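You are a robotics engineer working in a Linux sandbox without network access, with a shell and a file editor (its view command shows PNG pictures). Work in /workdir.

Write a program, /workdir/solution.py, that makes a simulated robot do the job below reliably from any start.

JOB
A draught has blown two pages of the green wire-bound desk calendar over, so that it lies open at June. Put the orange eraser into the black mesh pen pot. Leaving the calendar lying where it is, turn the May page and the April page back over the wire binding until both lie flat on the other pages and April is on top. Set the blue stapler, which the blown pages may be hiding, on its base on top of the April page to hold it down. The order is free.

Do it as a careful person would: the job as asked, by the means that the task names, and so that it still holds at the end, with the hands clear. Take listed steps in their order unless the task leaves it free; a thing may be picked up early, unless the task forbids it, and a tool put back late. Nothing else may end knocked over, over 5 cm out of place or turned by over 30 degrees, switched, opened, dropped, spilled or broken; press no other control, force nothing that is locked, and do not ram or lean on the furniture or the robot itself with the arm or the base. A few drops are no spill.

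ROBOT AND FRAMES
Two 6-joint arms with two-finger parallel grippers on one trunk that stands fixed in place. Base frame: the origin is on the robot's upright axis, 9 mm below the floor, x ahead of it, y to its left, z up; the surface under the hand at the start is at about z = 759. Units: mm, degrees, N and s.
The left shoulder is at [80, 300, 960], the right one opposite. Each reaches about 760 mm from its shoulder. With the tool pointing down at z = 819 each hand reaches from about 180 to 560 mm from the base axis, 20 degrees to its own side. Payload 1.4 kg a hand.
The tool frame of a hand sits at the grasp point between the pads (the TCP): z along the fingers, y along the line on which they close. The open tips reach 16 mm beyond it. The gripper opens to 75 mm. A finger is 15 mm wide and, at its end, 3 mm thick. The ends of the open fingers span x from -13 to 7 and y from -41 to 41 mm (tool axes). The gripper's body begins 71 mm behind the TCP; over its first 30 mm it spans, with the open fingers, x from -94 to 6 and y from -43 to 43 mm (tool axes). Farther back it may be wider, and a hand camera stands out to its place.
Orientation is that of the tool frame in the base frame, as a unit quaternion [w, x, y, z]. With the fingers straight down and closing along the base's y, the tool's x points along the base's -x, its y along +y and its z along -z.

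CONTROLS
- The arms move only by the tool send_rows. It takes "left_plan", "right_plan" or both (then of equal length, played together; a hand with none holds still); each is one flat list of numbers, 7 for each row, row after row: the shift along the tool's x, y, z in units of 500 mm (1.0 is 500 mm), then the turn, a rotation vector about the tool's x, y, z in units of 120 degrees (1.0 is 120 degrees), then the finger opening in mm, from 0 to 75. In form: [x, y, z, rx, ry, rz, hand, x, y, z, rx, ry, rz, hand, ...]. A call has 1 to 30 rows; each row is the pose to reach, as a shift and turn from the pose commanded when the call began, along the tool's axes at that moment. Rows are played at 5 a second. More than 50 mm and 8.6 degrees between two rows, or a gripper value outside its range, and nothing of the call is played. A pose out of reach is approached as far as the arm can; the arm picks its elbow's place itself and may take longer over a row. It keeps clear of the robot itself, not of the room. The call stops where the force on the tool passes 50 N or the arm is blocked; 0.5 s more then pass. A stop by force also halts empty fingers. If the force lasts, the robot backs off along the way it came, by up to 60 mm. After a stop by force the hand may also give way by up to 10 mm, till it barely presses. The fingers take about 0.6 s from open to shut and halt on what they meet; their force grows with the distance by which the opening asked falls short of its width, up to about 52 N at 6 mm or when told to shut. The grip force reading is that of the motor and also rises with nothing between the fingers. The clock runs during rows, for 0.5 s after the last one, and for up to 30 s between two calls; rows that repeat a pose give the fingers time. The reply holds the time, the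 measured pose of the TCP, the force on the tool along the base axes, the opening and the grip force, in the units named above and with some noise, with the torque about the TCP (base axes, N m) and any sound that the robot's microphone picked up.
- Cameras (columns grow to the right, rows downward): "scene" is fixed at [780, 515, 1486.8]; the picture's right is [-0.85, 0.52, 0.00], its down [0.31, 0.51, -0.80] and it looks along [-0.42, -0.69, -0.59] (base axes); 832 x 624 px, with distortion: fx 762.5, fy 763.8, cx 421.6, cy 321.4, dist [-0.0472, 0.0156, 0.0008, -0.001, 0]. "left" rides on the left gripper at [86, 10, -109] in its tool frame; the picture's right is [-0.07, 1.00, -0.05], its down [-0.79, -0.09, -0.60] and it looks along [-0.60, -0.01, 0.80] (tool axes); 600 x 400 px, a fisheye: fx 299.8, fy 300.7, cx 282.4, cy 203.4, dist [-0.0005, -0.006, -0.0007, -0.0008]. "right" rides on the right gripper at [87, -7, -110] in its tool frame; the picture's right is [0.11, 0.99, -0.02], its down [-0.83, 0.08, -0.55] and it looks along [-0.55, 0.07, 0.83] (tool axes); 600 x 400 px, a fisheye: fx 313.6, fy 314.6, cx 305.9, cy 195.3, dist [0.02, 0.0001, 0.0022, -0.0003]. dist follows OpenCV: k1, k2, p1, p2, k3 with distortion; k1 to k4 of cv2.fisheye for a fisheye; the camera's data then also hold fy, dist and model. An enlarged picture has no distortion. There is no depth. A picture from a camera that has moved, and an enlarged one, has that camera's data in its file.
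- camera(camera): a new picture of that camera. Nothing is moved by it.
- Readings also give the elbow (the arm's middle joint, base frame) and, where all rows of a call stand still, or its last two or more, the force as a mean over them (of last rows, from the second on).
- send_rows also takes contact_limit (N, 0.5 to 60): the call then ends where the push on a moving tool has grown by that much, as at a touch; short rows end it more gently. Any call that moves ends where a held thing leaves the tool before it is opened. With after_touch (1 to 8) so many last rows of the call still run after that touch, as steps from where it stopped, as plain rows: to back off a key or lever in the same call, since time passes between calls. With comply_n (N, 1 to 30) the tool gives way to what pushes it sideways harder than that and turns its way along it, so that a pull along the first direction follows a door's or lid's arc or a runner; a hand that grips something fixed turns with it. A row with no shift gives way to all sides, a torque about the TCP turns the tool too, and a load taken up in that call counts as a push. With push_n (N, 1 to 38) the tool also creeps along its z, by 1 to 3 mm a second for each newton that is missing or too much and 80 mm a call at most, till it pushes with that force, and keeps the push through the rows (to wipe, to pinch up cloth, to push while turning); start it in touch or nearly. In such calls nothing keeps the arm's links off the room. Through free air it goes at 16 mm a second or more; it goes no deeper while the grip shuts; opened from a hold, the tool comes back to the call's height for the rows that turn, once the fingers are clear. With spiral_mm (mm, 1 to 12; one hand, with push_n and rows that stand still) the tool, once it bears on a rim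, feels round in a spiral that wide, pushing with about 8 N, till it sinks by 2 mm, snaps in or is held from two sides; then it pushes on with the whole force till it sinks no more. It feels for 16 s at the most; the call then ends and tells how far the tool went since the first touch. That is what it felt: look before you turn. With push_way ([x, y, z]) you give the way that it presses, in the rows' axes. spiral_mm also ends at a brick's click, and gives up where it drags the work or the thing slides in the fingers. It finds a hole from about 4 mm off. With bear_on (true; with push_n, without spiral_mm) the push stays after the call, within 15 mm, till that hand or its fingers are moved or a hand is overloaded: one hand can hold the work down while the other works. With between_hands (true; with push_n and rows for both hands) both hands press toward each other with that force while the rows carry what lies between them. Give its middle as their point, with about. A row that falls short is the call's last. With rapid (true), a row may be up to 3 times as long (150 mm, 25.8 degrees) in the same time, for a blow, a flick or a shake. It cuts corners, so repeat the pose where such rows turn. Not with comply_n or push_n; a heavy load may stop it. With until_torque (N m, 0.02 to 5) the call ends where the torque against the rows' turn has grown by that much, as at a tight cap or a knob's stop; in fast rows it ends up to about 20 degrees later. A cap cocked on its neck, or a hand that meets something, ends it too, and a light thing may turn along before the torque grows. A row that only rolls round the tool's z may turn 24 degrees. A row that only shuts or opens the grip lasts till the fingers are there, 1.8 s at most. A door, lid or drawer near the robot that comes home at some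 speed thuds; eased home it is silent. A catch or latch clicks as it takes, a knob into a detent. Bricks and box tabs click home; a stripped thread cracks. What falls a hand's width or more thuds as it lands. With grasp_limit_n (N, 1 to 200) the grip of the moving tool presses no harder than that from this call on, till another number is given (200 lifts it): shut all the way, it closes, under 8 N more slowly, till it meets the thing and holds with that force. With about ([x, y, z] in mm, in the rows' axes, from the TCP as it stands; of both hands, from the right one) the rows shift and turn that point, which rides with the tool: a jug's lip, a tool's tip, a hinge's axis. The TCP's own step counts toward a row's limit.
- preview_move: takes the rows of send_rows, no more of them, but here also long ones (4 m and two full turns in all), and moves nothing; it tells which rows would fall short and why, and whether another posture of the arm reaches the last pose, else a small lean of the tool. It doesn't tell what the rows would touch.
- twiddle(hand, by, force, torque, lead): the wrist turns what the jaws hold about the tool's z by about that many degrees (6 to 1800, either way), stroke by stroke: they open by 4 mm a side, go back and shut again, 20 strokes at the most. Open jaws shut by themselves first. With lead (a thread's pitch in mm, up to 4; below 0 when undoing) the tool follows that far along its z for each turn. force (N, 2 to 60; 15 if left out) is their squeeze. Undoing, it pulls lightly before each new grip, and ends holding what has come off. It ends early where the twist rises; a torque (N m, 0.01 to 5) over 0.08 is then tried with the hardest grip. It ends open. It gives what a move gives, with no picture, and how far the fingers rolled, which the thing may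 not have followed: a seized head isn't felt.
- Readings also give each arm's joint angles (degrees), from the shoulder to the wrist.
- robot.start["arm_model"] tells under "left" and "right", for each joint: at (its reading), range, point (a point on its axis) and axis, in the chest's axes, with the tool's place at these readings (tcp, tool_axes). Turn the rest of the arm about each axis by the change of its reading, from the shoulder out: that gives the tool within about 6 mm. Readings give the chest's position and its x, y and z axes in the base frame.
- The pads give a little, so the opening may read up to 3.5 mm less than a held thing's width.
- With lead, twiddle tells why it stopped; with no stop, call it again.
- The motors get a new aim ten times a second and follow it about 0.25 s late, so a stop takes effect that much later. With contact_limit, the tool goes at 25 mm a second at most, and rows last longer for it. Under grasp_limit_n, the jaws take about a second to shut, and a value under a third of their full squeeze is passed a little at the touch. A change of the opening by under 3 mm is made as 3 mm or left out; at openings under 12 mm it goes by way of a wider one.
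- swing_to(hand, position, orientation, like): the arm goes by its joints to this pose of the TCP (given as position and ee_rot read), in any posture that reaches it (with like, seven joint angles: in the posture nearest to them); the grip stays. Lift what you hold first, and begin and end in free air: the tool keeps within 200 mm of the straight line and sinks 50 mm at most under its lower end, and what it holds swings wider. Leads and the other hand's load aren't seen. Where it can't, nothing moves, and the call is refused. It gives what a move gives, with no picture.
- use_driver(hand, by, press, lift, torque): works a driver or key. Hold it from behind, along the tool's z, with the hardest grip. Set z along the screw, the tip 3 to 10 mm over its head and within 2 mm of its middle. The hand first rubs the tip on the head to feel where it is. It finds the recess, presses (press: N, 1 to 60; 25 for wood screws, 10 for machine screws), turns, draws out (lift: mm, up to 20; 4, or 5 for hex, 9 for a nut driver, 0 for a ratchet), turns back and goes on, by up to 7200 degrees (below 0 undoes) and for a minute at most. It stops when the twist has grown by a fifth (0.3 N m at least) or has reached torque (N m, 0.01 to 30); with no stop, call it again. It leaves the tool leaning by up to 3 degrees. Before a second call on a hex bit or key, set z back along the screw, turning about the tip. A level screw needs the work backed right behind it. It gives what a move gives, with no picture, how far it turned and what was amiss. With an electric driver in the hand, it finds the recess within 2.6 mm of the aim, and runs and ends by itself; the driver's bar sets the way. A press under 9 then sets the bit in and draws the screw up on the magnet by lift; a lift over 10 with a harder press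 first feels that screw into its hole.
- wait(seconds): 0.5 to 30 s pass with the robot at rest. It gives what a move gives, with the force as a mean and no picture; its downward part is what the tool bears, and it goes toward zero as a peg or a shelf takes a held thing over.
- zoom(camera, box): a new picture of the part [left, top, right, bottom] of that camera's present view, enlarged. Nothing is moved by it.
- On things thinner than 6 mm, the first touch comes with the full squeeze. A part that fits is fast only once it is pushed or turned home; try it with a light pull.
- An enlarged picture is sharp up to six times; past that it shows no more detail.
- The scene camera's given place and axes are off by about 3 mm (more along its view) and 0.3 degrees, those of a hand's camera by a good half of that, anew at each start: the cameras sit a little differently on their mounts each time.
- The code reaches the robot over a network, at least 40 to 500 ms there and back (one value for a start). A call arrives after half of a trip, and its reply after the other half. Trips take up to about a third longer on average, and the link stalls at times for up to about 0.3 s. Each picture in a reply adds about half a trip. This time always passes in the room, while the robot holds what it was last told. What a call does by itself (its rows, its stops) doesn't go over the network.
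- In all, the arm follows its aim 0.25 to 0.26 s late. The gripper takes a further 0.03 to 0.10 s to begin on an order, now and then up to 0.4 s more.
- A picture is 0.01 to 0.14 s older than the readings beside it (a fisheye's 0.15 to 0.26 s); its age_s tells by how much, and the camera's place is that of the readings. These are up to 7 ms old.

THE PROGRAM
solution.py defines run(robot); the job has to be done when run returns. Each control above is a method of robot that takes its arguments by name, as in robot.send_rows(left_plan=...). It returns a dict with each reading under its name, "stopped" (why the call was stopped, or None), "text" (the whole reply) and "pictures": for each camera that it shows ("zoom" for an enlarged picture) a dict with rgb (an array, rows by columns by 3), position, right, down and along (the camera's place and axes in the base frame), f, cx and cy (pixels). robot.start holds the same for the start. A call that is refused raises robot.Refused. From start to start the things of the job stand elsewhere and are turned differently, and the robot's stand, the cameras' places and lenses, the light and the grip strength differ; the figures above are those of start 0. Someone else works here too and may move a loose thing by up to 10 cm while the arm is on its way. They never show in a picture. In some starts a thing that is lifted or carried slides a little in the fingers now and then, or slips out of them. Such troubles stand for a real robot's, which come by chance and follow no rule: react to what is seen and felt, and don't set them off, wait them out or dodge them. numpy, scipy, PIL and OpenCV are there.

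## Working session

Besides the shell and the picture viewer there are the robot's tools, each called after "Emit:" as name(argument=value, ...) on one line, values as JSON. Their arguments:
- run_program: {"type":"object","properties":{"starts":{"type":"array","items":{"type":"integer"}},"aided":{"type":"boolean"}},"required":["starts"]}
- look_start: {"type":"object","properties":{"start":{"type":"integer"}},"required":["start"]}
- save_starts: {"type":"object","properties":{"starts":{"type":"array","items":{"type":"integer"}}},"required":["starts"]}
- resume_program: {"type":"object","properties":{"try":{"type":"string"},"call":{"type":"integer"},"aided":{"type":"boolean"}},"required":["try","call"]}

Start 0 reads:
t: 0.0
left_position: [398.4, 299.1, 884.8]
left_ee_rot: [0.003, 0.005, 1.0, 0.004]
left_wrist_force: [1.0, -0.5, -0.5]
left_torque: [0.03, 0.03, -0.01]
left_opening: 75.0
left_gripper_force: 0.0
left_joint angles: [0.3, 26.7, 0.0, 93.2, 59.7, 90.4, -0.3]
left_elbow: [199.0, 298.9, 1195.9]
right_position: [398.8, -303.3, 884.5]
right_ee_rot: [0.004, 0.001, 1.0, -0.003]
right_wrist_force: [0.1, -0.8, -0.2]
right_torque: [0.01, 0.02, 0.03]
right_opening: 75.0
right_gripper_force: 0.0
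right_joint angles: [-0.3, 26.7, 0.0, 93.3, 59.5, 90.4, -0.2]
right_elbow: [199.0, -301.0, 1195.8]
chest position: [-0.1, -0.1, 959.9]
chest axes: [[1.0, 0.0, 0.0], [0.0, 1.0, 0.0], [0.0, 0.0, 1.0]]
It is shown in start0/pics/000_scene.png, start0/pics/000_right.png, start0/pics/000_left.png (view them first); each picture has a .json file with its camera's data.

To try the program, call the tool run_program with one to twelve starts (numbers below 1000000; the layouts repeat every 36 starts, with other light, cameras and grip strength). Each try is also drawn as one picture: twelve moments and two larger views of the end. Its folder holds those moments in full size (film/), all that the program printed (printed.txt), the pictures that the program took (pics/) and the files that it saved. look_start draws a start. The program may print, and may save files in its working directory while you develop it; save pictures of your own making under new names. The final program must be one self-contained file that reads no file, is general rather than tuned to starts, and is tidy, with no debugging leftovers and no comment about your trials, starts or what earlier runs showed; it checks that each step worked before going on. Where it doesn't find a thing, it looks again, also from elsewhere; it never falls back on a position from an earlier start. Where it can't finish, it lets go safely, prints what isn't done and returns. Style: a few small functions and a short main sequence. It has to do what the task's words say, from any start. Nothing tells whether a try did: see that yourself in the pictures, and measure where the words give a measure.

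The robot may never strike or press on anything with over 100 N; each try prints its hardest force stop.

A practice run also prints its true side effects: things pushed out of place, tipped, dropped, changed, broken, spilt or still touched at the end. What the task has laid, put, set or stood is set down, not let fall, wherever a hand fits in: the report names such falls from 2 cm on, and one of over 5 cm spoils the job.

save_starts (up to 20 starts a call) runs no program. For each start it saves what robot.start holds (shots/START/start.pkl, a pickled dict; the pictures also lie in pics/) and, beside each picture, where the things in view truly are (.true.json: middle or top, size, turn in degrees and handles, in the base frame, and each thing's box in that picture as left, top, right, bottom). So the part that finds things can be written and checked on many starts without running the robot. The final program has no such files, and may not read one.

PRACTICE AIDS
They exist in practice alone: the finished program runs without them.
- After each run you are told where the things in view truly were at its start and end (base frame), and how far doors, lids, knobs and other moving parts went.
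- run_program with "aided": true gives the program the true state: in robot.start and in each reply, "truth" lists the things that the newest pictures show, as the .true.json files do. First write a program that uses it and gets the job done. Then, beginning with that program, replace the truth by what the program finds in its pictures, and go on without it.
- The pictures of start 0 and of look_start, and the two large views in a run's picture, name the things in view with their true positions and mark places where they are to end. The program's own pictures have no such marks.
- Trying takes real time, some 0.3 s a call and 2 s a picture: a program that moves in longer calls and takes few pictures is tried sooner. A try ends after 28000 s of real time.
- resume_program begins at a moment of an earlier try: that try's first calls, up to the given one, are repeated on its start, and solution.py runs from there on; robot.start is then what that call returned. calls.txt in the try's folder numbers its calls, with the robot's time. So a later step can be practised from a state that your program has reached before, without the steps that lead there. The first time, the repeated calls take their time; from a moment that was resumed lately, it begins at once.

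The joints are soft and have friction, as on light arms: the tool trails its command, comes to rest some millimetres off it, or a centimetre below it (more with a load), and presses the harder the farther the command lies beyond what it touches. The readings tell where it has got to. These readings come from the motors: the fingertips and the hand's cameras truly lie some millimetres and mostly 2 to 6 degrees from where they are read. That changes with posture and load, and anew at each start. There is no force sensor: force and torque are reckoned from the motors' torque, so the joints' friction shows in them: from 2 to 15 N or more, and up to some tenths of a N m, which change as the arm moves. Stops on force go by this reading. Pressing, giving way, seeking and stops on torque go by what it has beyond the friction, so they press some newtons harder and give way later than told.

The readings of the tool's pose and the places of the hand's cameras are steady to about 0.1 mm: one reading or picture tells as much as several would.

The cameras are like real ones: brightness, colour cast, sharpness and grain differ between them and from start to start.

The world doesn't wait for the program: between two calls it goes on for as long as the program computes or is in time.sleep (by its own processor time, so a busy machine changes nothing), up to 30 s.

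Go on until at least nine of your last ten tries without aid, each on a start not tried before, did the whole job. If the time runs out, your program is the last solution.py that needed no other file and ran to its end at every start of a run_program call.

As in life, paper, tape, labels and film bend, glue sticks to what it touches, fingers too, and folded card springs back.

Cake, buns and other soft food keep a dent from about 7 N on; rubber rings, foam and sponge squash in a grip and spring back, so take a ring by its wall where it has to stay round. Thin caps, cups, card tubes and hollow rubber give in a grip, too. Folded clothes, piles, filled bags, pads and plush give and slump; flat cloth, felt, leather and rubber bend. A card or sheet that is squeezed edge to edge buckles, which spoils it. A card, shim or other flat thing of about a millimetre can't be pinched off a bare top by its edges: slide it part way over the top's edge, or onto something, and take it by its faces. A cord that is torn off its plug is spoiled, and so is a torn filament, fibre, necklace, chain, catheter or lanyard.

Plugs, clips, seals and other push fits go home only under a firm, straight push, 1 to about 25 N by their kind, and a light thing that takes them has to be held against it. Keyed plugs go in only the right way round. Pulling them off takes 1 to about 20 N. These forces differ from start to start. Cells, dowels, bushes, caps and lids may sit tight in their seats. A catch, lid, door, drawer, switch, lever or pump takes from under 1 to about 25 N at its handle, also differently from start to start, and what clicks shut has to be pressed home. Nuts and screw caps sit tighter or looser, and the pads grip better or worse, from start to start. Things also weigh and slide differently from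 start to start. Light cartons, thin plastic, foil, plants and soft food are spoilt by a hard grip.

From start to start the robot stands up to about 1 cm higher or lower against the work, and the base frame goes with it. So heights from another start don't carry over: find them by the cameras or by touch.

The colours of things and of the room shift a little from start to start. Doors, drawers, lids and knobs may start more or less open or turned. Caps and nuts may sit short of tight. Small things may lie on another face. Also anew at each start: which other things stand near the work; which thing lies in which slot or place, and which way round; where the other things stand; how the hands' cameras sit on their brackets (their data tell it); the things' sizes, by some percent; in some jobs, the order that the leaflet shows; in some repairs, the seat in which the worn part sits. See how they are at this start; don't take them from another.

```bash
cd /workdir; ls -laR . | head -50; cat start0/pics/*.json
```

```text
.:
total 16
drwxr-xr-x  4 agent agent 4096 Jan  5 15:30 .
drwxr-xr-x 22 root  root  4096 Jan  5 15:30 ..
drwxr-xr-x  2 agent agent 4096 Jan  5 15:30 pics
drwxr-xr-x  3 agent agent 4096 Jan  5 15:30 start0

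./pics:
total 8
drwxr-xr-x 2 agent agent 4096 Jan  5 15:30 .
drwxr-xr-x 4 agent agent 4096 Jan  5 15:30 ..

./start0:
total 12
drwxr-xr-x 3 agent agent 4096 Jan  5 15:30 .
drwxr-xr-x 4 agent agent 4096 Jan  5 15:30 ..
drwxr-xr-x 2 agent agent 4096 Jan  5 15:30 pics

./start0/pics:
total 1272
drwxr-xr-x 2 agent agent   4096 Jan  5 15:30 .
drwxr-xr-x 3 agent agent   4096 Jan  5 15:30 ..
-rw-r--r-- 1 agent agent    272 Jan  1  1970 000_left.json
-rw-r--r-- 1 agent agent 342202 Jan  1  1970 000_left.png
-rw-r--r-- 1 agent agent    269 Jan  1  1970 000_right.json
-rw-r--r-- 1 agent agent 327540 Jan  1  1970 000_right.png
-rw-r--r-- 1 agent agent    273 Jan  1  1970 000_scene.json
-rw-r--r-- 1 agent agent 609481 Jan  1  1970 000_scene.png
{"position": [311.3, 308.7, 991.6], "right": [0.084, 0.9949, 0.0556], "down": [0.7893, -0.1005, 0.6056], "along": [0.6081, -0.007, -0.7938], "f": 299.8, "cx": 282.4, "cy": 203.4, "fy": 300.7, "dist": [-0.0005, -0.006, -0.0007, -0.0008], "model": "fisheye", "age_s": 0.185}{"position": [310.6, -309.2, 994.9], "right": [-0.1079, 0.9941, 0.0092], "down": [0.825, 0.0843, 0.5588], "along": [0.5547, 0.0678, -0.8293], "f": 313.6, "cx": 305.9, "cy": 195.3, "fy": 314.6, "dist": [0.02, 0.0001, 0.0022, -0.0003], "model": "fisheye", "age_s": 0.191}{"position": [780.0, 515.0, 1486.8], "right": [-0.8521, 0.5234, 0.0], "down": [0.3113, 0.5069, -0.8038], "along": [-0.4207, -0.685, -0.5948], "f": 762.5, "cx": 421.6, "cy": 321.4, "fy": 763.8, "dist": [-0.0472, 0.0156, 0.0008, -0.001, 0], "model": "radial", "age_s": 0.068}
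```

View /workdir/start0/pics/000_scene.png

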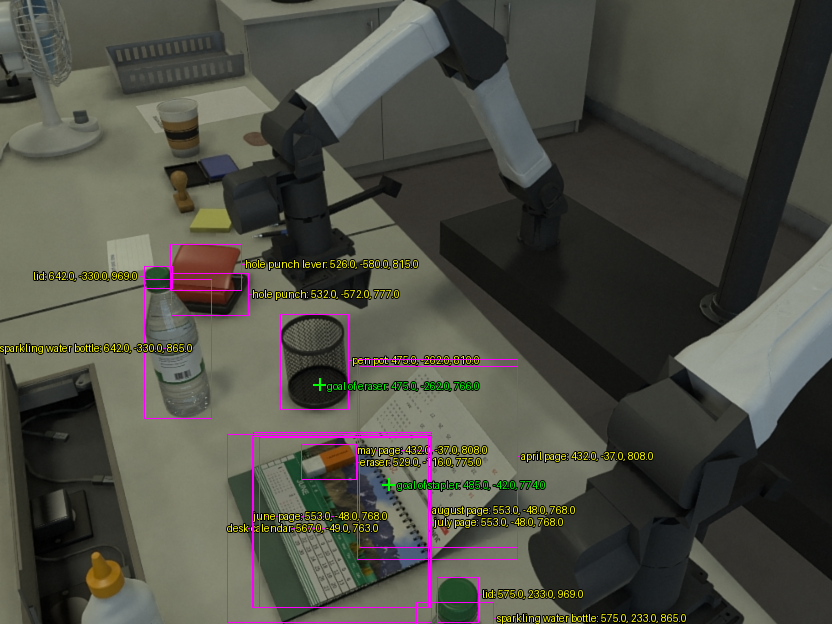

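View /workdir/start0/pics/000_right.png

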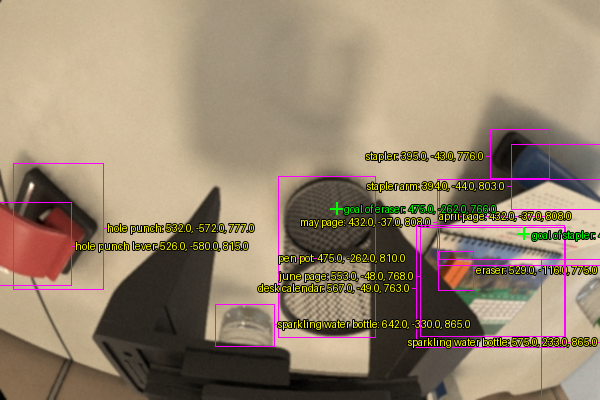

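View /workdir/start0/pics/000_left.png

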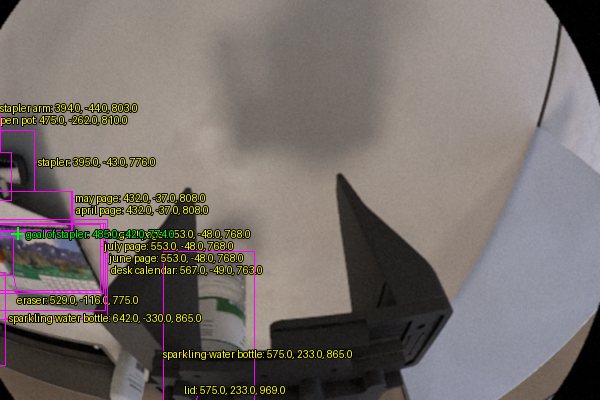

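Emit:
save_starts(starts=[0,1,2,3,4,5,6,7,8,9,10,11,12,13,14,15,16,17,18,19])

```text
shots/0: start.pkl, pics/000_scene.true.json, pics/000_right.true.json, pics/000_left.true.json
shots/1: start.pkl, pics/000_scene.true.json, pics/000_right.true.json, pics/000_left.true.json
shots/2: start.pkl, pics/000_scene.true.json, pics/000_right.true.json, pics/000_left.true.json
shots/3: start.pkl, pics/000_scene.true.json, pics/000_right.true.json, pics/000_left.true.json
shots/4: start.pkl, pics/000_scene.true.json, pics/000_right.true.json, pics/000_left.true.json
shots/5: start.pkl, pics/000_scene.true.json, pics/000_right.true.json, pics/000_left.true.json
shots/6: start.pkl, pics/000_scene.true.json, pics/000_right.true.json, pics/000_left.true.json
shots/7: start.pkl, pics/000_scene.true.json, pics/000_right.true.json, pics/000_left.true.json
shots/8: start.pkl, pics/000_scene.true.json, pics/000_right.true.json, pics/000_left.true.json
shots/9: start.pkl, pics/000_scene.true.json, pics/000_right.true.json, pics/000_left.true.json
shots/10: start.pkl, pics/000_scene.true.json, pics/000_right.true.json, pics/000_left.true.json
shots/11: start.pkl, pics/000_scene.true.json, pics/000_right.true.json, pics/000_left.true.json
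shots/12: start.pkl, pics/000_scene.true.json, pics/000_right.true.json, pics/000_left.true.json
shots/13: start.pkl, pics/000_scene.true.json, pics/000_right.true.json, pics/000_left.true.json
shots/14: start.pkl, pics/000_scene.true.json, pics/000_right.true.json, pics/000_left.true.json
shots/15: start.pkl, pics/000_scene.true.json, pics/000_right.true.json, pics/000_left.true.json
shots/16: start.pkl, pics/000_scene.true.json, pics/000_right.true.json, pics/000_left.true.json
shots/17: start.pkl, pics/000_scene.true.json, pics/000_right.true.json, pics/000_left.true.json
shots/18: start.pkl, pics/000_scene.true.json, pics/000_right.true.json, pics/000_left.true.json
shots/19: start.pkl, pics/000_scene.true.json, pics/000_right.true.json, pics/000_left.true.json
```

```bash
cd /workdir; ls -R shots/0 | head -30; cat shots/0/pics/*scene*.true.json; nproc; free -g; python3 -c "import cv2,scipy,numpy,sys;print(cv2.__version__,scipy.__version__,numpy.__version__,sys.version)"; pip list 2>/dev/null
```

```text
shots/0:
pics
start.pkl

shots/0/pics:
000_left.json
000_left.png
000_left.true.json
000_right.json
000_right.png
000_right.true.json
000_scene.json
000_scene.png
000_scene.true.json
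{"time_s": 0.0, "things": [{"name": "eraser", "centre": [529.0, -116.0, 775.0], "size": [64.0, 23.0, 12.0], "yaw": -5.0, "tilt": 1, "foot_top_z": [768.0, 781.0], "box": [301, 444, 356, 479]}, {"name": "pen pot", "centre": [475.0, -262.0, 810.0], "size": [83.0, 83.0, 102.0], "yaw": -95.0, "tilt": 0, "foot_top_z": [759.0, 861.0], "box": [280, 314, 348, 409]}, {"name": "april page", "centre": [432.0, -37.0, 808.0], "handles": [[393.0, 54.0, 847.0]], "moves": "turns", "axis": [-0.09, -1.0, 0.0], "pivot": [485.0, -42.0, 765.0], "now": 140.8, "shut_open": [0.0, 335.0], "box": [359, 366, 517, 547]}, {"name": "may page", "centre": [432.0, -37.0, 808.0], "handles": [[393.0, 54.0, 848.0]], "moves": "turns", "axis": [-0.09, -1.0, 0.0], "pivot": [485.0, -42.0, 765.0], "now": 140.8, "shut_open": [0.0, 335.0], "box": [357, 359, 517, 559]}, {"name": "stapler", "centre": [395.0, -43.0, 776.0], "size": [159.0, 40.0, 34.0], "yaw": -104.0, "tilt": 0, "foot_top_z": [759.0, 793.0]}, {"name": "desk calendar", "centre": [567.0, -49.0, 763.0], "size": [218.0, 177.0, 12.0], "yaw": 85.0, "tilt": 1, "foot_top_z": [756.0, 771.0], "box": [227, 434, 431, 622]}, {"name": "sparkling water bottle", "centre": [575.0, 233.0, 865.0], "size": [64.0, 64.0, 213.0], "yaw": -176.0, "tilt": 0, "foot_top_z": [759.0, 972.0], "box": [416, 602, 493, 650]}, {"name": "lid", "centre": [575.0, 233.0, 969.0], "size": [32.0, 32.0, 13.0], "yaw": -176.0, "tilt": 0, "foot_top_z": [962.0, 975.0], "box": [437, 577, 478, 622]}, {"name": "sparkling water bottle", "centre": [642.0, -330.0, 865.0], "size": [64.0, 64.0, 213.0], "yaw": 53.0, "tilt": 0, "foot_top_z": [759.0, 972.0], "box": [144, 279, 211, 418]}, {"name": "lid", "centre": [642.0, -330.0, 969.0], "size": [32.0, 32.0, 13.0], "yaw": 53.0, "tilt": 0, "foot_top_z": [962.0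, 975.0], "box": [144, 266, 172, 288]}, {"name": "stapler arm", "centre": [394.0, -44.0, 803.0], "handles": [[405.0, -2.0, 818.0]], "moves": "turns", "axis": [-0.97, 0.24, 0.0], "pivot": [380.0, -104.0, 784.0], "now": -0.0, "shut_open": [0.0, 9.0]}, {"name": "hole punch lever", "centre": [526.0, -580.0, 815.0], "handles": [[509.0, -600.0, 829.0]], "moves": "turns", "axis": [0.77, -0.64, 0.0], "pivot": [550.0, -551.0, 792.0], "now": -0.0, "shut_open": [0.0, 16.0], "box": [170, 244, 241, 290]}, {"name": "hole punch", "centre": [532.0, -572.0, 777.0], "size": [111.0, 102.0, 37.0], "yaw": -40.0, "tilt": 0, "foot_top_z": [759.0, 796.0], "box": [171, 273, 248, 315]}, {"name": "june page", "centre": [553.0, -48.0, 768.0], "handles": [[622.0, 33.0, 767.0]], "moves": "turns", "axis": [-0.09, -1.0, 0.0], "pivot": [485.0, -42.0, 765.0], "now": 0.2, "shut_open": [0.0, 335.0], "box": [253, 432, 431, 607]}, {"name": "july page", "centre": [553.0, -48.0, 768.0], "handles": [[622.0, 33.0, 767.0]], "moves": "turns", "axis": [-0.09, -1.0, 0.0], "pivot": [485.0, -42.0, 765.0], "now": 0.2, "shut_open": [0.0, 335.0], "box": [252, 436, 430, 607]}, {"name": "august page", "centre": [553.0, -48.0, 768.0], "handles": [[622.0, 33.0, 767.0]], "moves": "turns", "axis": [-0.09, -1.0, 0.0], "pivot": [485.0, -42.0, 765.0], "now": 0.1, "shut_open": [0.0, 335.0], "box": [259, 437, 428, 607]}]}2
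               total        used        free      shared  buff/cache   available
Mem:               3           0           3           0           0           3
Swap:              0           0           0
4.12.0 1.16.1 2.3.5 3.13.15 (main, Aug  5 2026, 12:25:43) [GCC 15.3.0]
```

Emit:
save_starts(starts=[20,21,22,23,24,25,26,27,28,29,30,31,32,33,34,35,36,37,38,39])

```text
shots/20: start.pkl, pics/000_scene.true.json, pics/000_right.true.json, pics/000_left.true.json
shots/21: start.pkl, pics/000_scene.true.json, pics/000_right.true.json, pics/000_left.true.json
shots/22: start.pkl, pics/000_scene.true.json, pics/000_right.true.json, pics/000_left.true.json
shots/23: start.pkl, pics/000_scene.true.json, pics/000_right.true.json, pics/000_left.true.json
shots/24: start.pkl, pics/000_scene.true.json, pics/000_right.true.json, pics/000_left.true.json
shots/25: start.pkl, pics/000_scene.true.json, pics/000_right.true.json, pics/000_left.true.json
shots/26: start.pkl, pics/000_scene.true.json, pics/000_right.true.json, pics/000_left.true.json
shots/27: start.pkl, pics/000_scene.true.json, pics/000_right.true.json, pics/000_left.true.json
shots/28: start.pkl, pics/000_scene.true.json, pics/000_right.true.json, pics/000_left.true.json
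shots/29: start.pkl, pics/000_scene.true.json, pics/000_right.true.json, pics/000_left.true.json
shots/30: start.pkl, pics/000_scene.true.json, pics/000_right.true.json, pics/000_left.true.json
shots/31: start.pkl, pics/000_scene.true.json, pics/000_right.true.json, pics/000_left.true.json
shots/32: start.pkl, pics/000_scene.true.json, pics/000_right.true.json, pics/000_left.true.json
shots/33: start.pkl, pics/000_scene.true.json, pics/000_right.true.json, pics/000_left.true.json
shots/34: start.pkl, pics/000_scene.true.json, pics/000_right.true.json, pics/000_left.true.json
shots/35: start.pkl, pics/000_scene.true.json, pics/000_right.true.json, pics/000_left.true.json
shots/36: start.pkl, pics/000_scene.true.json, pics/000_right.true.json, pics/000_left.true.json
shots/37: start.pkl, pics/000_scene.true.json, pics/000_right.true.json, pics/000_left.true.json
shots/38: start.pkl, pics/000_scene.true.json, pics/000_right.true.json, pics/000_left.true.json
shots/39: start.pkl, pics/000_scene.true.json, pics/000_right.true.json, pics/000_left.true.json
```

```bash
cd /workdir; mkdir -p dev; cat > dev/summ.py <<'E'
import json,sys,glob
def things(s):
    T={}
    for c in ['scene','left','right']:
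        for t in json.load(open(f'/workdir/shots/{s}/pics/000_{c}.true.json'))['things']:
            k=(t['name'],tuple(t['centre']))
            T.setdefault(k,t)
    return list(T.values())
if __name__=='__main__':
  for s in range(40):
    T=things(s)
    g=lambda n:next((t for t in T if t['name']==n),None)
    a=g('april page');m=g('may page');e=g('eraser');p=g('pen pot');st=g('stapler');c=g('desk calendar');sa=g('stapler arm')
    f=lambda t:None if t is None else (t['centre'],t['size'],t['yaw'],t['tilt'])
    print(s,'cal',f(c),'piv',a['pivot'],a['now'],m['now'],a['handles'])
    print('    er',f(e),'pot',f(p)); print('    st',f(st), sa and sa['pivot'])
    print('    ',[(t['name'],t['centre'][:2],t.get('foot_top_z',[0,0])[1]) for t in T if t['name'] not in('lid','eraser','pen pot','stapler','stapler arm','desk calendar') and 'page' not in t['name']])
E
python3 dev/summ.py | sed 's/\.0//g'
```

```text
0 cal ([567, -49, 763], [218, 177, 12], 85, 1) piv [485, -42, 765] 140.8 140.8 [[393, 54, 847]]
    er ([529, -116, 775], [64, 23, 12], -5, 1) pot ([475, -262, 810], [83, 83, 102], -95, 0)
    st ([395, -43, 776], [159, 40, 34], -104, 0) [380, -104, 784]
     [('sparkling water bottle', [575, 233], 972), ('sparkling water bottle', [642, -330], 972), ('hole punch lever', [526, -580], 0), ('hole punch', [532, -572], 796)]
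1 cal ([594, -92, 759], [218, 177, 12], 85, 1) piv [511, -86, 760] 148.9 148.8 [[408, 10, 828]]
    er ([556, -159, 770], [62, 22, 12], -5, 1) pot ([504, -306, 804], [81, 81, 99], -95, 0)
    st ([404, -76, 770], [152, 39, 33], -105, 0) [388, -134, 779]
     [('hole punch lever', [592, -517], 0)]
2 cal ([639, 129, 759], [218, 177, 12], 93, 1) piv [557, 125, 760] 150.4 150.3 [[440, 207, 825]]
    er ([610, 58, 770], [63, 22, 12], 3, 1) pot ([578, -94, 804], [81, 81, 99], -87, 0)
    st ([446, 127, 771], [156, 40, 33], -91, 0) [445, 66, 779]
     [('pen', [489, -539], 764), ('hole punch lever', [686, -338], 0), ('pen', [451, -586], 764), ('hole punch', [691, -330], 790), ('calendar stand', [642, 129], 0)]
3 cal ([494, 34, 757], [218, 177, 12], 87, 1) piv [411, 38, 758] 144.2 144.2 [[310, 130, 835]]
    er ([458, -34, 768], [63, 22, 12], -3, 1) pot ([410, -182, 802], [82, 82, 100], -93, 0)
    st ([320, 38, 768], [145, 37, 31], -104, 0) [306, -17, 775]
     [('hole punch lever', [459, -411], 0), ('hole punch', [467, -415], 788)]
4 cal ([644, 117, 764], [218, 177, 12], 94, 1) piv [562, 112, 766] 144.2 144.2 [[451, 192, 842]]
    er ([616, 45, 775], [58, 21, 11], 4, 1) pot ([586, -107, 805], [75, 75, 91], -86, 0)
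    st ([474, 103, 777], [159, 40, 34], -70, 0) [495, 44, 785]
     [('glue stick', [530, -303], 857), ('coffee jar', [571, 325], 923), ('hole punch lever', [664, -367], 0), ('pen', [506, -553], 770), ('hole punch', [669, -358], 796)]
5 cal ([575, 6, 761], [218, 177, 12], 86, 1) piv [492, 12, 762] 144.1 144 [[394, 107, 839]]
    er ([537, -61, 772], [62, 22, 12], -4, 1) pot ([486, -208, 805], [79, 79, 97], -94, 0)
    st ([401, 29, 774], [160, 41, 34], -96, 0) [395, -34, 782]
     [('glue bottle', [669, -283], 931), ('hole punch lever', [634, -454], 0), ('hole punch', [644, -453], 794)]
6 cal ([620, 126, 746], [218, 177, 12], 89, 1) piv [538, 127, 748] 146.1 146.1 [[432, 216, 821]]
    er ([587, 56, 758], [65, 23, 12], -1, 1) pot ([544, -93, 793], [84, 84, 103], -91, 0)
    st ([448, 119, 758], [155, 39, 33], -77, 0) [462, 60, 767]
     [('glue bottle', [548, -266], 917), ('hole punch lever', [594, -382], 0), ('hole punch', [604, -381], 779), ('pen', [427, -531], 752), ('pen', [387, -576], 752), ('sparkling water bottle', [447, 339], 955), ('highlighter', [402, -649], 760), ('sticky notes', [608, -639], 752)]
7 cal ([546, -10, 757], [218, 177, 12], 91, 1) piv [464, -11, 759] 152.7 152.7 [[348, 75, 819]]
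    er ([515, -80, 768], [62, 22, 12], 1, 1) pot ([476, -231, 802], [80, 80, 98], -89, 0)
    st ([356, -4, 769], [148, 38, 32], -80, 0) [366, -61, 777]
     [('glue stick', [595, -358], 850), ('hole punch lever', [524, -478], 0), ('sparkling water bottle', [641, 262], 966), ('hole punch', [535, -479], 791)]
8 cal ([629, 39, 747], [218, 177, 12], 83, 1) piv [547, 48, 749] 148.9 148.8 [[447, 147, 817]]
    er ([589, -27, 758], [58, 21, 11], -7, 1) pot ([532, -172, 788], [75, 75, 92], -97, 0)
    st ([459, 52, 757], [139, 35, 30], -88, 0) [461, -3, 765]
     [('glue bottle', [436, -356], 918), ('sparkling water bottle', [449, 314], 956), ('pen', [372, -596], 753), ('pen', [327, -636], 753), ('highlighter', [372, -686], 760)]Traceback (most recent call last):
  File "/workdir/dev/summ.py", line 15, in <module>
    print(s,'cal',f(c),'piv',a['pivot'],a['now'],m['now'],a['handles'])
                             ~^^^^^^^^^
TypeError: 'NoneType' object is not subscriptable
```

```bash
cd /workdir; sed -i "s/print(s,'cal',f(c),'piv',a\['pivot'\],a\['now'\],m\['now'\],a\['handles'\])/a=a or m; print(s,'cal',f(c),'piv',a and (a['pivot'],a['now'],a['handles']))/" dev/summ.py; python3 dev/summ.py | sed 's/\.0//g' | tail -n +37 | grep -v "^     \[" 
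```

```text
9 cal ([646, -45, 745], [218, 177, 12], 84, 1) piv ([564, -37, 746], 146.3, [[466, 61, 819]])
    er ([606, -112, 755], [57, 20, 11], -6, 1) pot ([550, -256, 786], [74, 74, 91], -96, 0)
    st ([476, -31, 756], [148, 38, 32], -80, 0) [487, -88, 764]
10 cal ([488, 45, 745], [218, 177, 12], 84, 1) piv ([406, 54, 746], 147.4, [[307, 153, 817]])
    er ([448, -21, 755], [58, 21, 11], -6, 1) pot ([391, -166, 786], [75, 75, 92], -96, 0)
    st ([307, 57, 757], [155, 39, 33], -99, 0) [297, -3, 765]
11 cal ([605, 8, 763], [218, 177, 12], 94, 1) piv ([522, 3, 764], 151.9, [[402, 82, 826]])
    er ([577, -64, 774], [64, 23, 12], 4, 1) pot ([548, -216, 808], [82, 82, 101], -86, 0)
    st ([416, 1, 774], [151, 38, 32], -74, 0) [432, -56, 782]
12 cal ([480, 22, 762], [218, 177, 12], 89, 1) piv ([398, 24, 763], 146.9, [[292, 114, 835]])
    er ([446, -47, 773], [66, 23, 12], -1, 1) pot ([403, -196, 809], [85, 85, 104], -91, 0)
    st ([300, 34, 774], [158, 40, 34], -93, 0) [296, -28, 782]
13 cal ([576, 96, 753], [218, 177, 12], 85, 1) piv ([493, 104, 754], 146, [[395, 201, 828]])
    er ([537, 30, 764], [63, 22, 12], -5, 1) pot ([483, -116, 798], [81, 81, 99], -95, 0)
    st ([397, 100, 764], [142, 36, 30], -109, 0) [378, 47, 771]
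14 cal ([515, 6, 758], [218, 177, 12], 85, 1) piv ([433, 13, 760], 148, [[331, 109, 829]])
    er ([476, -61, 769], [61, 22, 11], -5, 1) pot ([423, -207, 802], [78, 78, 96], -95, 0)
    st ([340, 33, 769], [143, 36, 31], -99, 0) [331, -23, 777]
15 cal ([474, 90, 759], [218, 177, 12], 94, 1) piv ([392, 83, 760], 150, [[273, 161, 826]])
    er ([447, 17, 770], [62, 22, 12], 4, 1) pot ([419, -135, 803], [81, 81, 99], -86, 0)
    st ([291, 84, 770], [149, 38, 32], -83, 0) None
16 cal ([528, 105, 755], [218, 177, 12], 97, 1) piv ([446, 96, 757], 152.3, [[322, 169, 818]])
    er ([503, 32, 767], [66, 23, 12], 7, 1) pot ([481, -122, 803], [85, 85, 104], -83, 0)
    st ([335, 94, 767], [153, 39, 33], -78, 0) [348, 35, 775]
17 cal ([525, 93, 749], [218, 177, 12], 90, 1) piv ([443, 93, 750], 149.1, [[332, 180, 818]])
    er ([493, 23, 760], [65, 23, 12], 0, 1) pot ([453, -127, 795], [84, 84, 103], -90, 0)
    st ([346, 101, 760], [150, 38, 32], -82, 0) [355, 43, 768]
18 cal ([569, 139, 752], [218, 177, 12], 94, 1) piv ([487, 133, 753], 149.6, [[370, 213, 820]])
    er ([541, 67, 763], [62, 22, 12], 4, 1) pot ([511, -86, 797], [81, 81, 99], -86, 0)
    st ([394, 137, 762], [139, 35, 30], -85, 0) [399, 83, 770]
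19 cal ([542, 100, 748], [218, 177, 12], 95, 1) piv ([460, 93, 749], 141.1, [[352, 170, 831]])
    er ([516, 27, 759], [67, 24, 13], 5, 1) pot ([490, -126, 796], [87, 87, 106], -85, 0)
    st ([359, 75, 760], [162, 41, 35], -103, 0) [345, 13, 769]
20 cal ([488, 28, 751], [218, 177, 12], 89, 1) piv ([406, 29, 752], 146.1, [[299, 117, 825]])
    er ([455, -42, 762], [61, 22, 11], -1, 1) pot ([414, -192, 795], [79, 79, 97], -91, 0)
    st ([318, 36, 763], [151, 38, 32], -79, 0) [329, -22, 771]
21 cal ([504, -34, 758], [218, 177, 12], 88, 1) piv ([421, -31, 759], 147.1, [[315, 59, 830]])
    er ([469, -103, 769], [60, 21, 11], -2, 1) pot ([424, -252, 801], [78, 78, 96], -92, 0)
    st ([320, -36, 770], [160, 41, 34], -94, 0) [316, -98, 779]
22 cal ([581, 32, 749], [218, 177, 12], 90, 1) piv ([499, 33, 751], 150.6, [[386, 121, 815]])
    er ([548, -37, 760], [64, 23, 12], 0, 1) pot ([507, -187, 796], [83, 83, 102], -90, 0)
    st ([391, 34, 760], [143, 36, 31], -101, 0) [380, -22, 768]
23 cal ([660, -74, 752], [218, 177, 12], 86, 1) piv ([578, -68, 754], 152.3, [[470, 26, 815]])
    er ([623, -142, 763], [60, 21, 11], -4, 1) pot ([573, -289, 796], [78, 78, 96], -94, 0)
    st ([466, -64, 765], [158, 40, 34], -82, 0) [475, -125, 773]
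24 cal ([503, 52, 758], [218, 177, 12], 85, 1) piv ([421, 59, 759], 148.3, [[318, 155, 828]])
    er ([465, -15, 769], [65, 23, 12], -5, 1) pot ([413, -161, 805], [84, 84, 103], -95, 0)
    st ([329, 73, 769], [145, 37, 31], -93, 0) [325, 16, 777]
25 cal ([530, 18, 752], [218, 177, 12], 93, 1) piv ([447, 14, 753], 155.3, [[325, 95, 808]])
    er ([501, -54, 763], [65, 23, 12], 3, 1) pot ([469, -206, 799], [84, 84, 103], -87, 0)
    st ([338, -1, 762], [139, 35, 30], -75, 0) [353, -54, 770]
26 cal ([574, -94, 749], [218, 177, 12], 84, 1) piv ([492, -86, 751], 148.8, [[391, 13, 819]])
    er ([535, -160, 761], [66, 23, 12], -6, 1) pot ([479, -306, 797], [85, 85, 104], -96, 0)
    st ([392, -65, 761], [152, 39, 33], -99, 0) [383, -124, 769]
27 cal ([490, 68, 755], [218, 177, 12], 97, 1) piv ([408, 58, 757], 144.9, [[292, 132, 832]])
    er ([466, -5, 766], [64, 23, 12], 7, 1) pot ([445, -159, 802], [83, 83, 102], -83, 0)
    st ([320, 46, 768], [159, 40, 34], -74, 0) None
28 cal ([622, -10, 755], [218, 177, 12], 83, 1) piv ([540, -1, 756], 149.2, [[440, 99, 823]])
    er ([582, -76, 765], [60, 21, 11], -7, 1) pot ([525, -221, 798], [77, 77, 95], -97, 0)
    st ([440, -2, 766], [146, 37, 31], -101, 0) [429, -58, 773]
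29 cal ([630, -49, 761], [218, 177, 12], 86, 1) piv ([548, -42, 763], 146.4, [[447, 53, 835]])
    er ([592, -116, 772], [61, 21, 11], -4, 1) pot ([541, -262, 804], [78, 78, 96], -94, 0)
    st ([455, -43, 773], [158, 40, 34], -82, 0) [463, -105, 782]
30 cal ([576, 76, 747], [218, 177, 12], 93, 1) piv ([494, 71, 748], 152, [[375, 151, 810]])
    er ([548, 4, 758], [67, 24, 12], 3, 1) pot ([517, -148, 795], [86, 86, 105], -87, 0)
    st ([393, 51, 758], [145, 37, 31], -78, 0) [405, -5, 765]
31 cal ([517, 64, 756], [218, 177, 12], 96, 1) piv ([435, 56, 757], 146.6, [[319, 132, 829]])
    er ([492, -9, 767], [66, 24, 12], 6, 1) pot ([467, -162, 803], [86, 86, 105], -84, 0)
    st ([340, 36, 767], [145, 37, 31], -95, 0) [334, -21, 774]
32 cal ([624, 67, 745], [218, 177, 12], 93, 1) piv ([541, 63, 747], 153.1, [[422, 144, 807]])
    er ([595, -5, 757], [66, 23, 12], 3, 1) pot ([562, -157, 793], [85, 85, 104], -87, 0)
    st ([427, 55, 757], [152, 38, 32], -85, 0) [433, -4, 765]
33 cal ([524, 19, 757], [218, 177, 12], 92, 1) piv ([441, 15, 759], 150.3, [[325, 97, 824]])
    er ([494, -53, 769], [65, 23, 12], 2, 1) pot ([461, -204, 804], [84, 84, 102], -88, 0)
    st ([348, 23, 768], [140, 35, 30], -69, 0) [368, -29, 775]
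34 cal ([634, 103, 760], [218, 177, 12], 96, 1) piv ([552, 95, 762], 151.7, [[430, 170, 824]])
    er ([609, 30, 772], [67, 24, 12], 6, 1) pot ([585, -123, 808], [86, 86, 105], -84, 0)
    st ([451, 70, 771], [145, 37, 31], -80, 0) [461, 14, 779]
35 cal ([556, -37, 763], [218, 177, 12], 84, 1) piv ([474, -28, 765], 147.7, [[375, 71, 835]])
    er ([516, -103, 774], [59, 21, 11], -6, 1) pot ([460, -247, 805], [76, 76, 93], -96, 0)
    st ([385, -15, 775], [147, 37, 31], -81, 0) [395, -72, 782]
36 cal ([567, -49, 763], [218, 177, 12], 85, 1) piv ([485, -42, 765], 140.9, [[393, 54, 847]])
    er ([529, -116, 775], [64, 23, 12], -5, 1) pot ([475, -262, 810], [83, 83, 102], -95, 0)
    st ([395, -43, 776], [159, 40, 34], -104, 0) [380, -104, 784]
37 cal ([594, -92, 759], [218, 177, 12], 85, 1) piv ([511, -86, 760], 148.9, [[408, 10, 828]])
    er ([556, -159, 770], [62, 22, 12], -5, 1) pot ([504, -306, 804], [81, 81, 99], -95, 0)
    st ([403, -76, 770], [152, 39, 33], -105, 0) [388, -134, 779]
38 cal ([640, 129, 759], [218, 177, 12], 93, 1) piv ([557, 125, 760], 150.4, [[440, 207, 825]])
    er ([610, 58, 770], [63, 22, 12], 3, 1) pot ([578, -94, 804], [81, 81, 99], -87, 0)
    st ([446, 127, 771], [156, 40, 33], -91, 0) [445, 66, 779]
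39 cal ([494, 34, 757], [218, 177, 12], 87, 1) piv ([411, 38, 758], 144.2, [[310, 130, 835]])
    er ([458, -34, 768], [63, 22, 12], -3, 1) pot ([410, -182, 802], [82, 82, 100], -93, 0)
    st ([320, 38, 768], [145, 37, 31], -104, 0) [306, -17, 775]
```

```bash
cd /workdir; cat > dev/mont.py <<'E'
import sys,cv2,numpy as np
def mont(files,out,cols,scale=1.0,labels=None):
    ims=[cv2.imread(f) if isinstance(f,str) else f for f in files]
    ims=[cv2.resize(i,None,fx=scale,fy=scale,interpolation=cv2.INTER_AREA) for i in ims]
    h=max(i.shape[0] for i in ims);w=max(i.shape[1] for i in ims)
    rows=(len(ims)+cols-1)//cols
    M=np.zeros((rows*h,cols*w,3),np.uint8)
    for k,i in enumerate(ims):
        r,c=divmod(k,cols);M[r*h:r*h+i.shape[0],c*w:c*w+i.shape[1]]=i
        if labels: cv2.putText(M,str(labels[k]),(c*w+3,r*h+16),0,0.55,(0,255,255),2)
    cv2.imwrite(out,M)
E
cd dev; python3 -c "
from mont import *
mont([f'../shots/{s}/pics/000_scene.png' for s in range(1,13)],'m1.png',4,0.6,list(range(1,13)))
"
```

```text
(no output)
```

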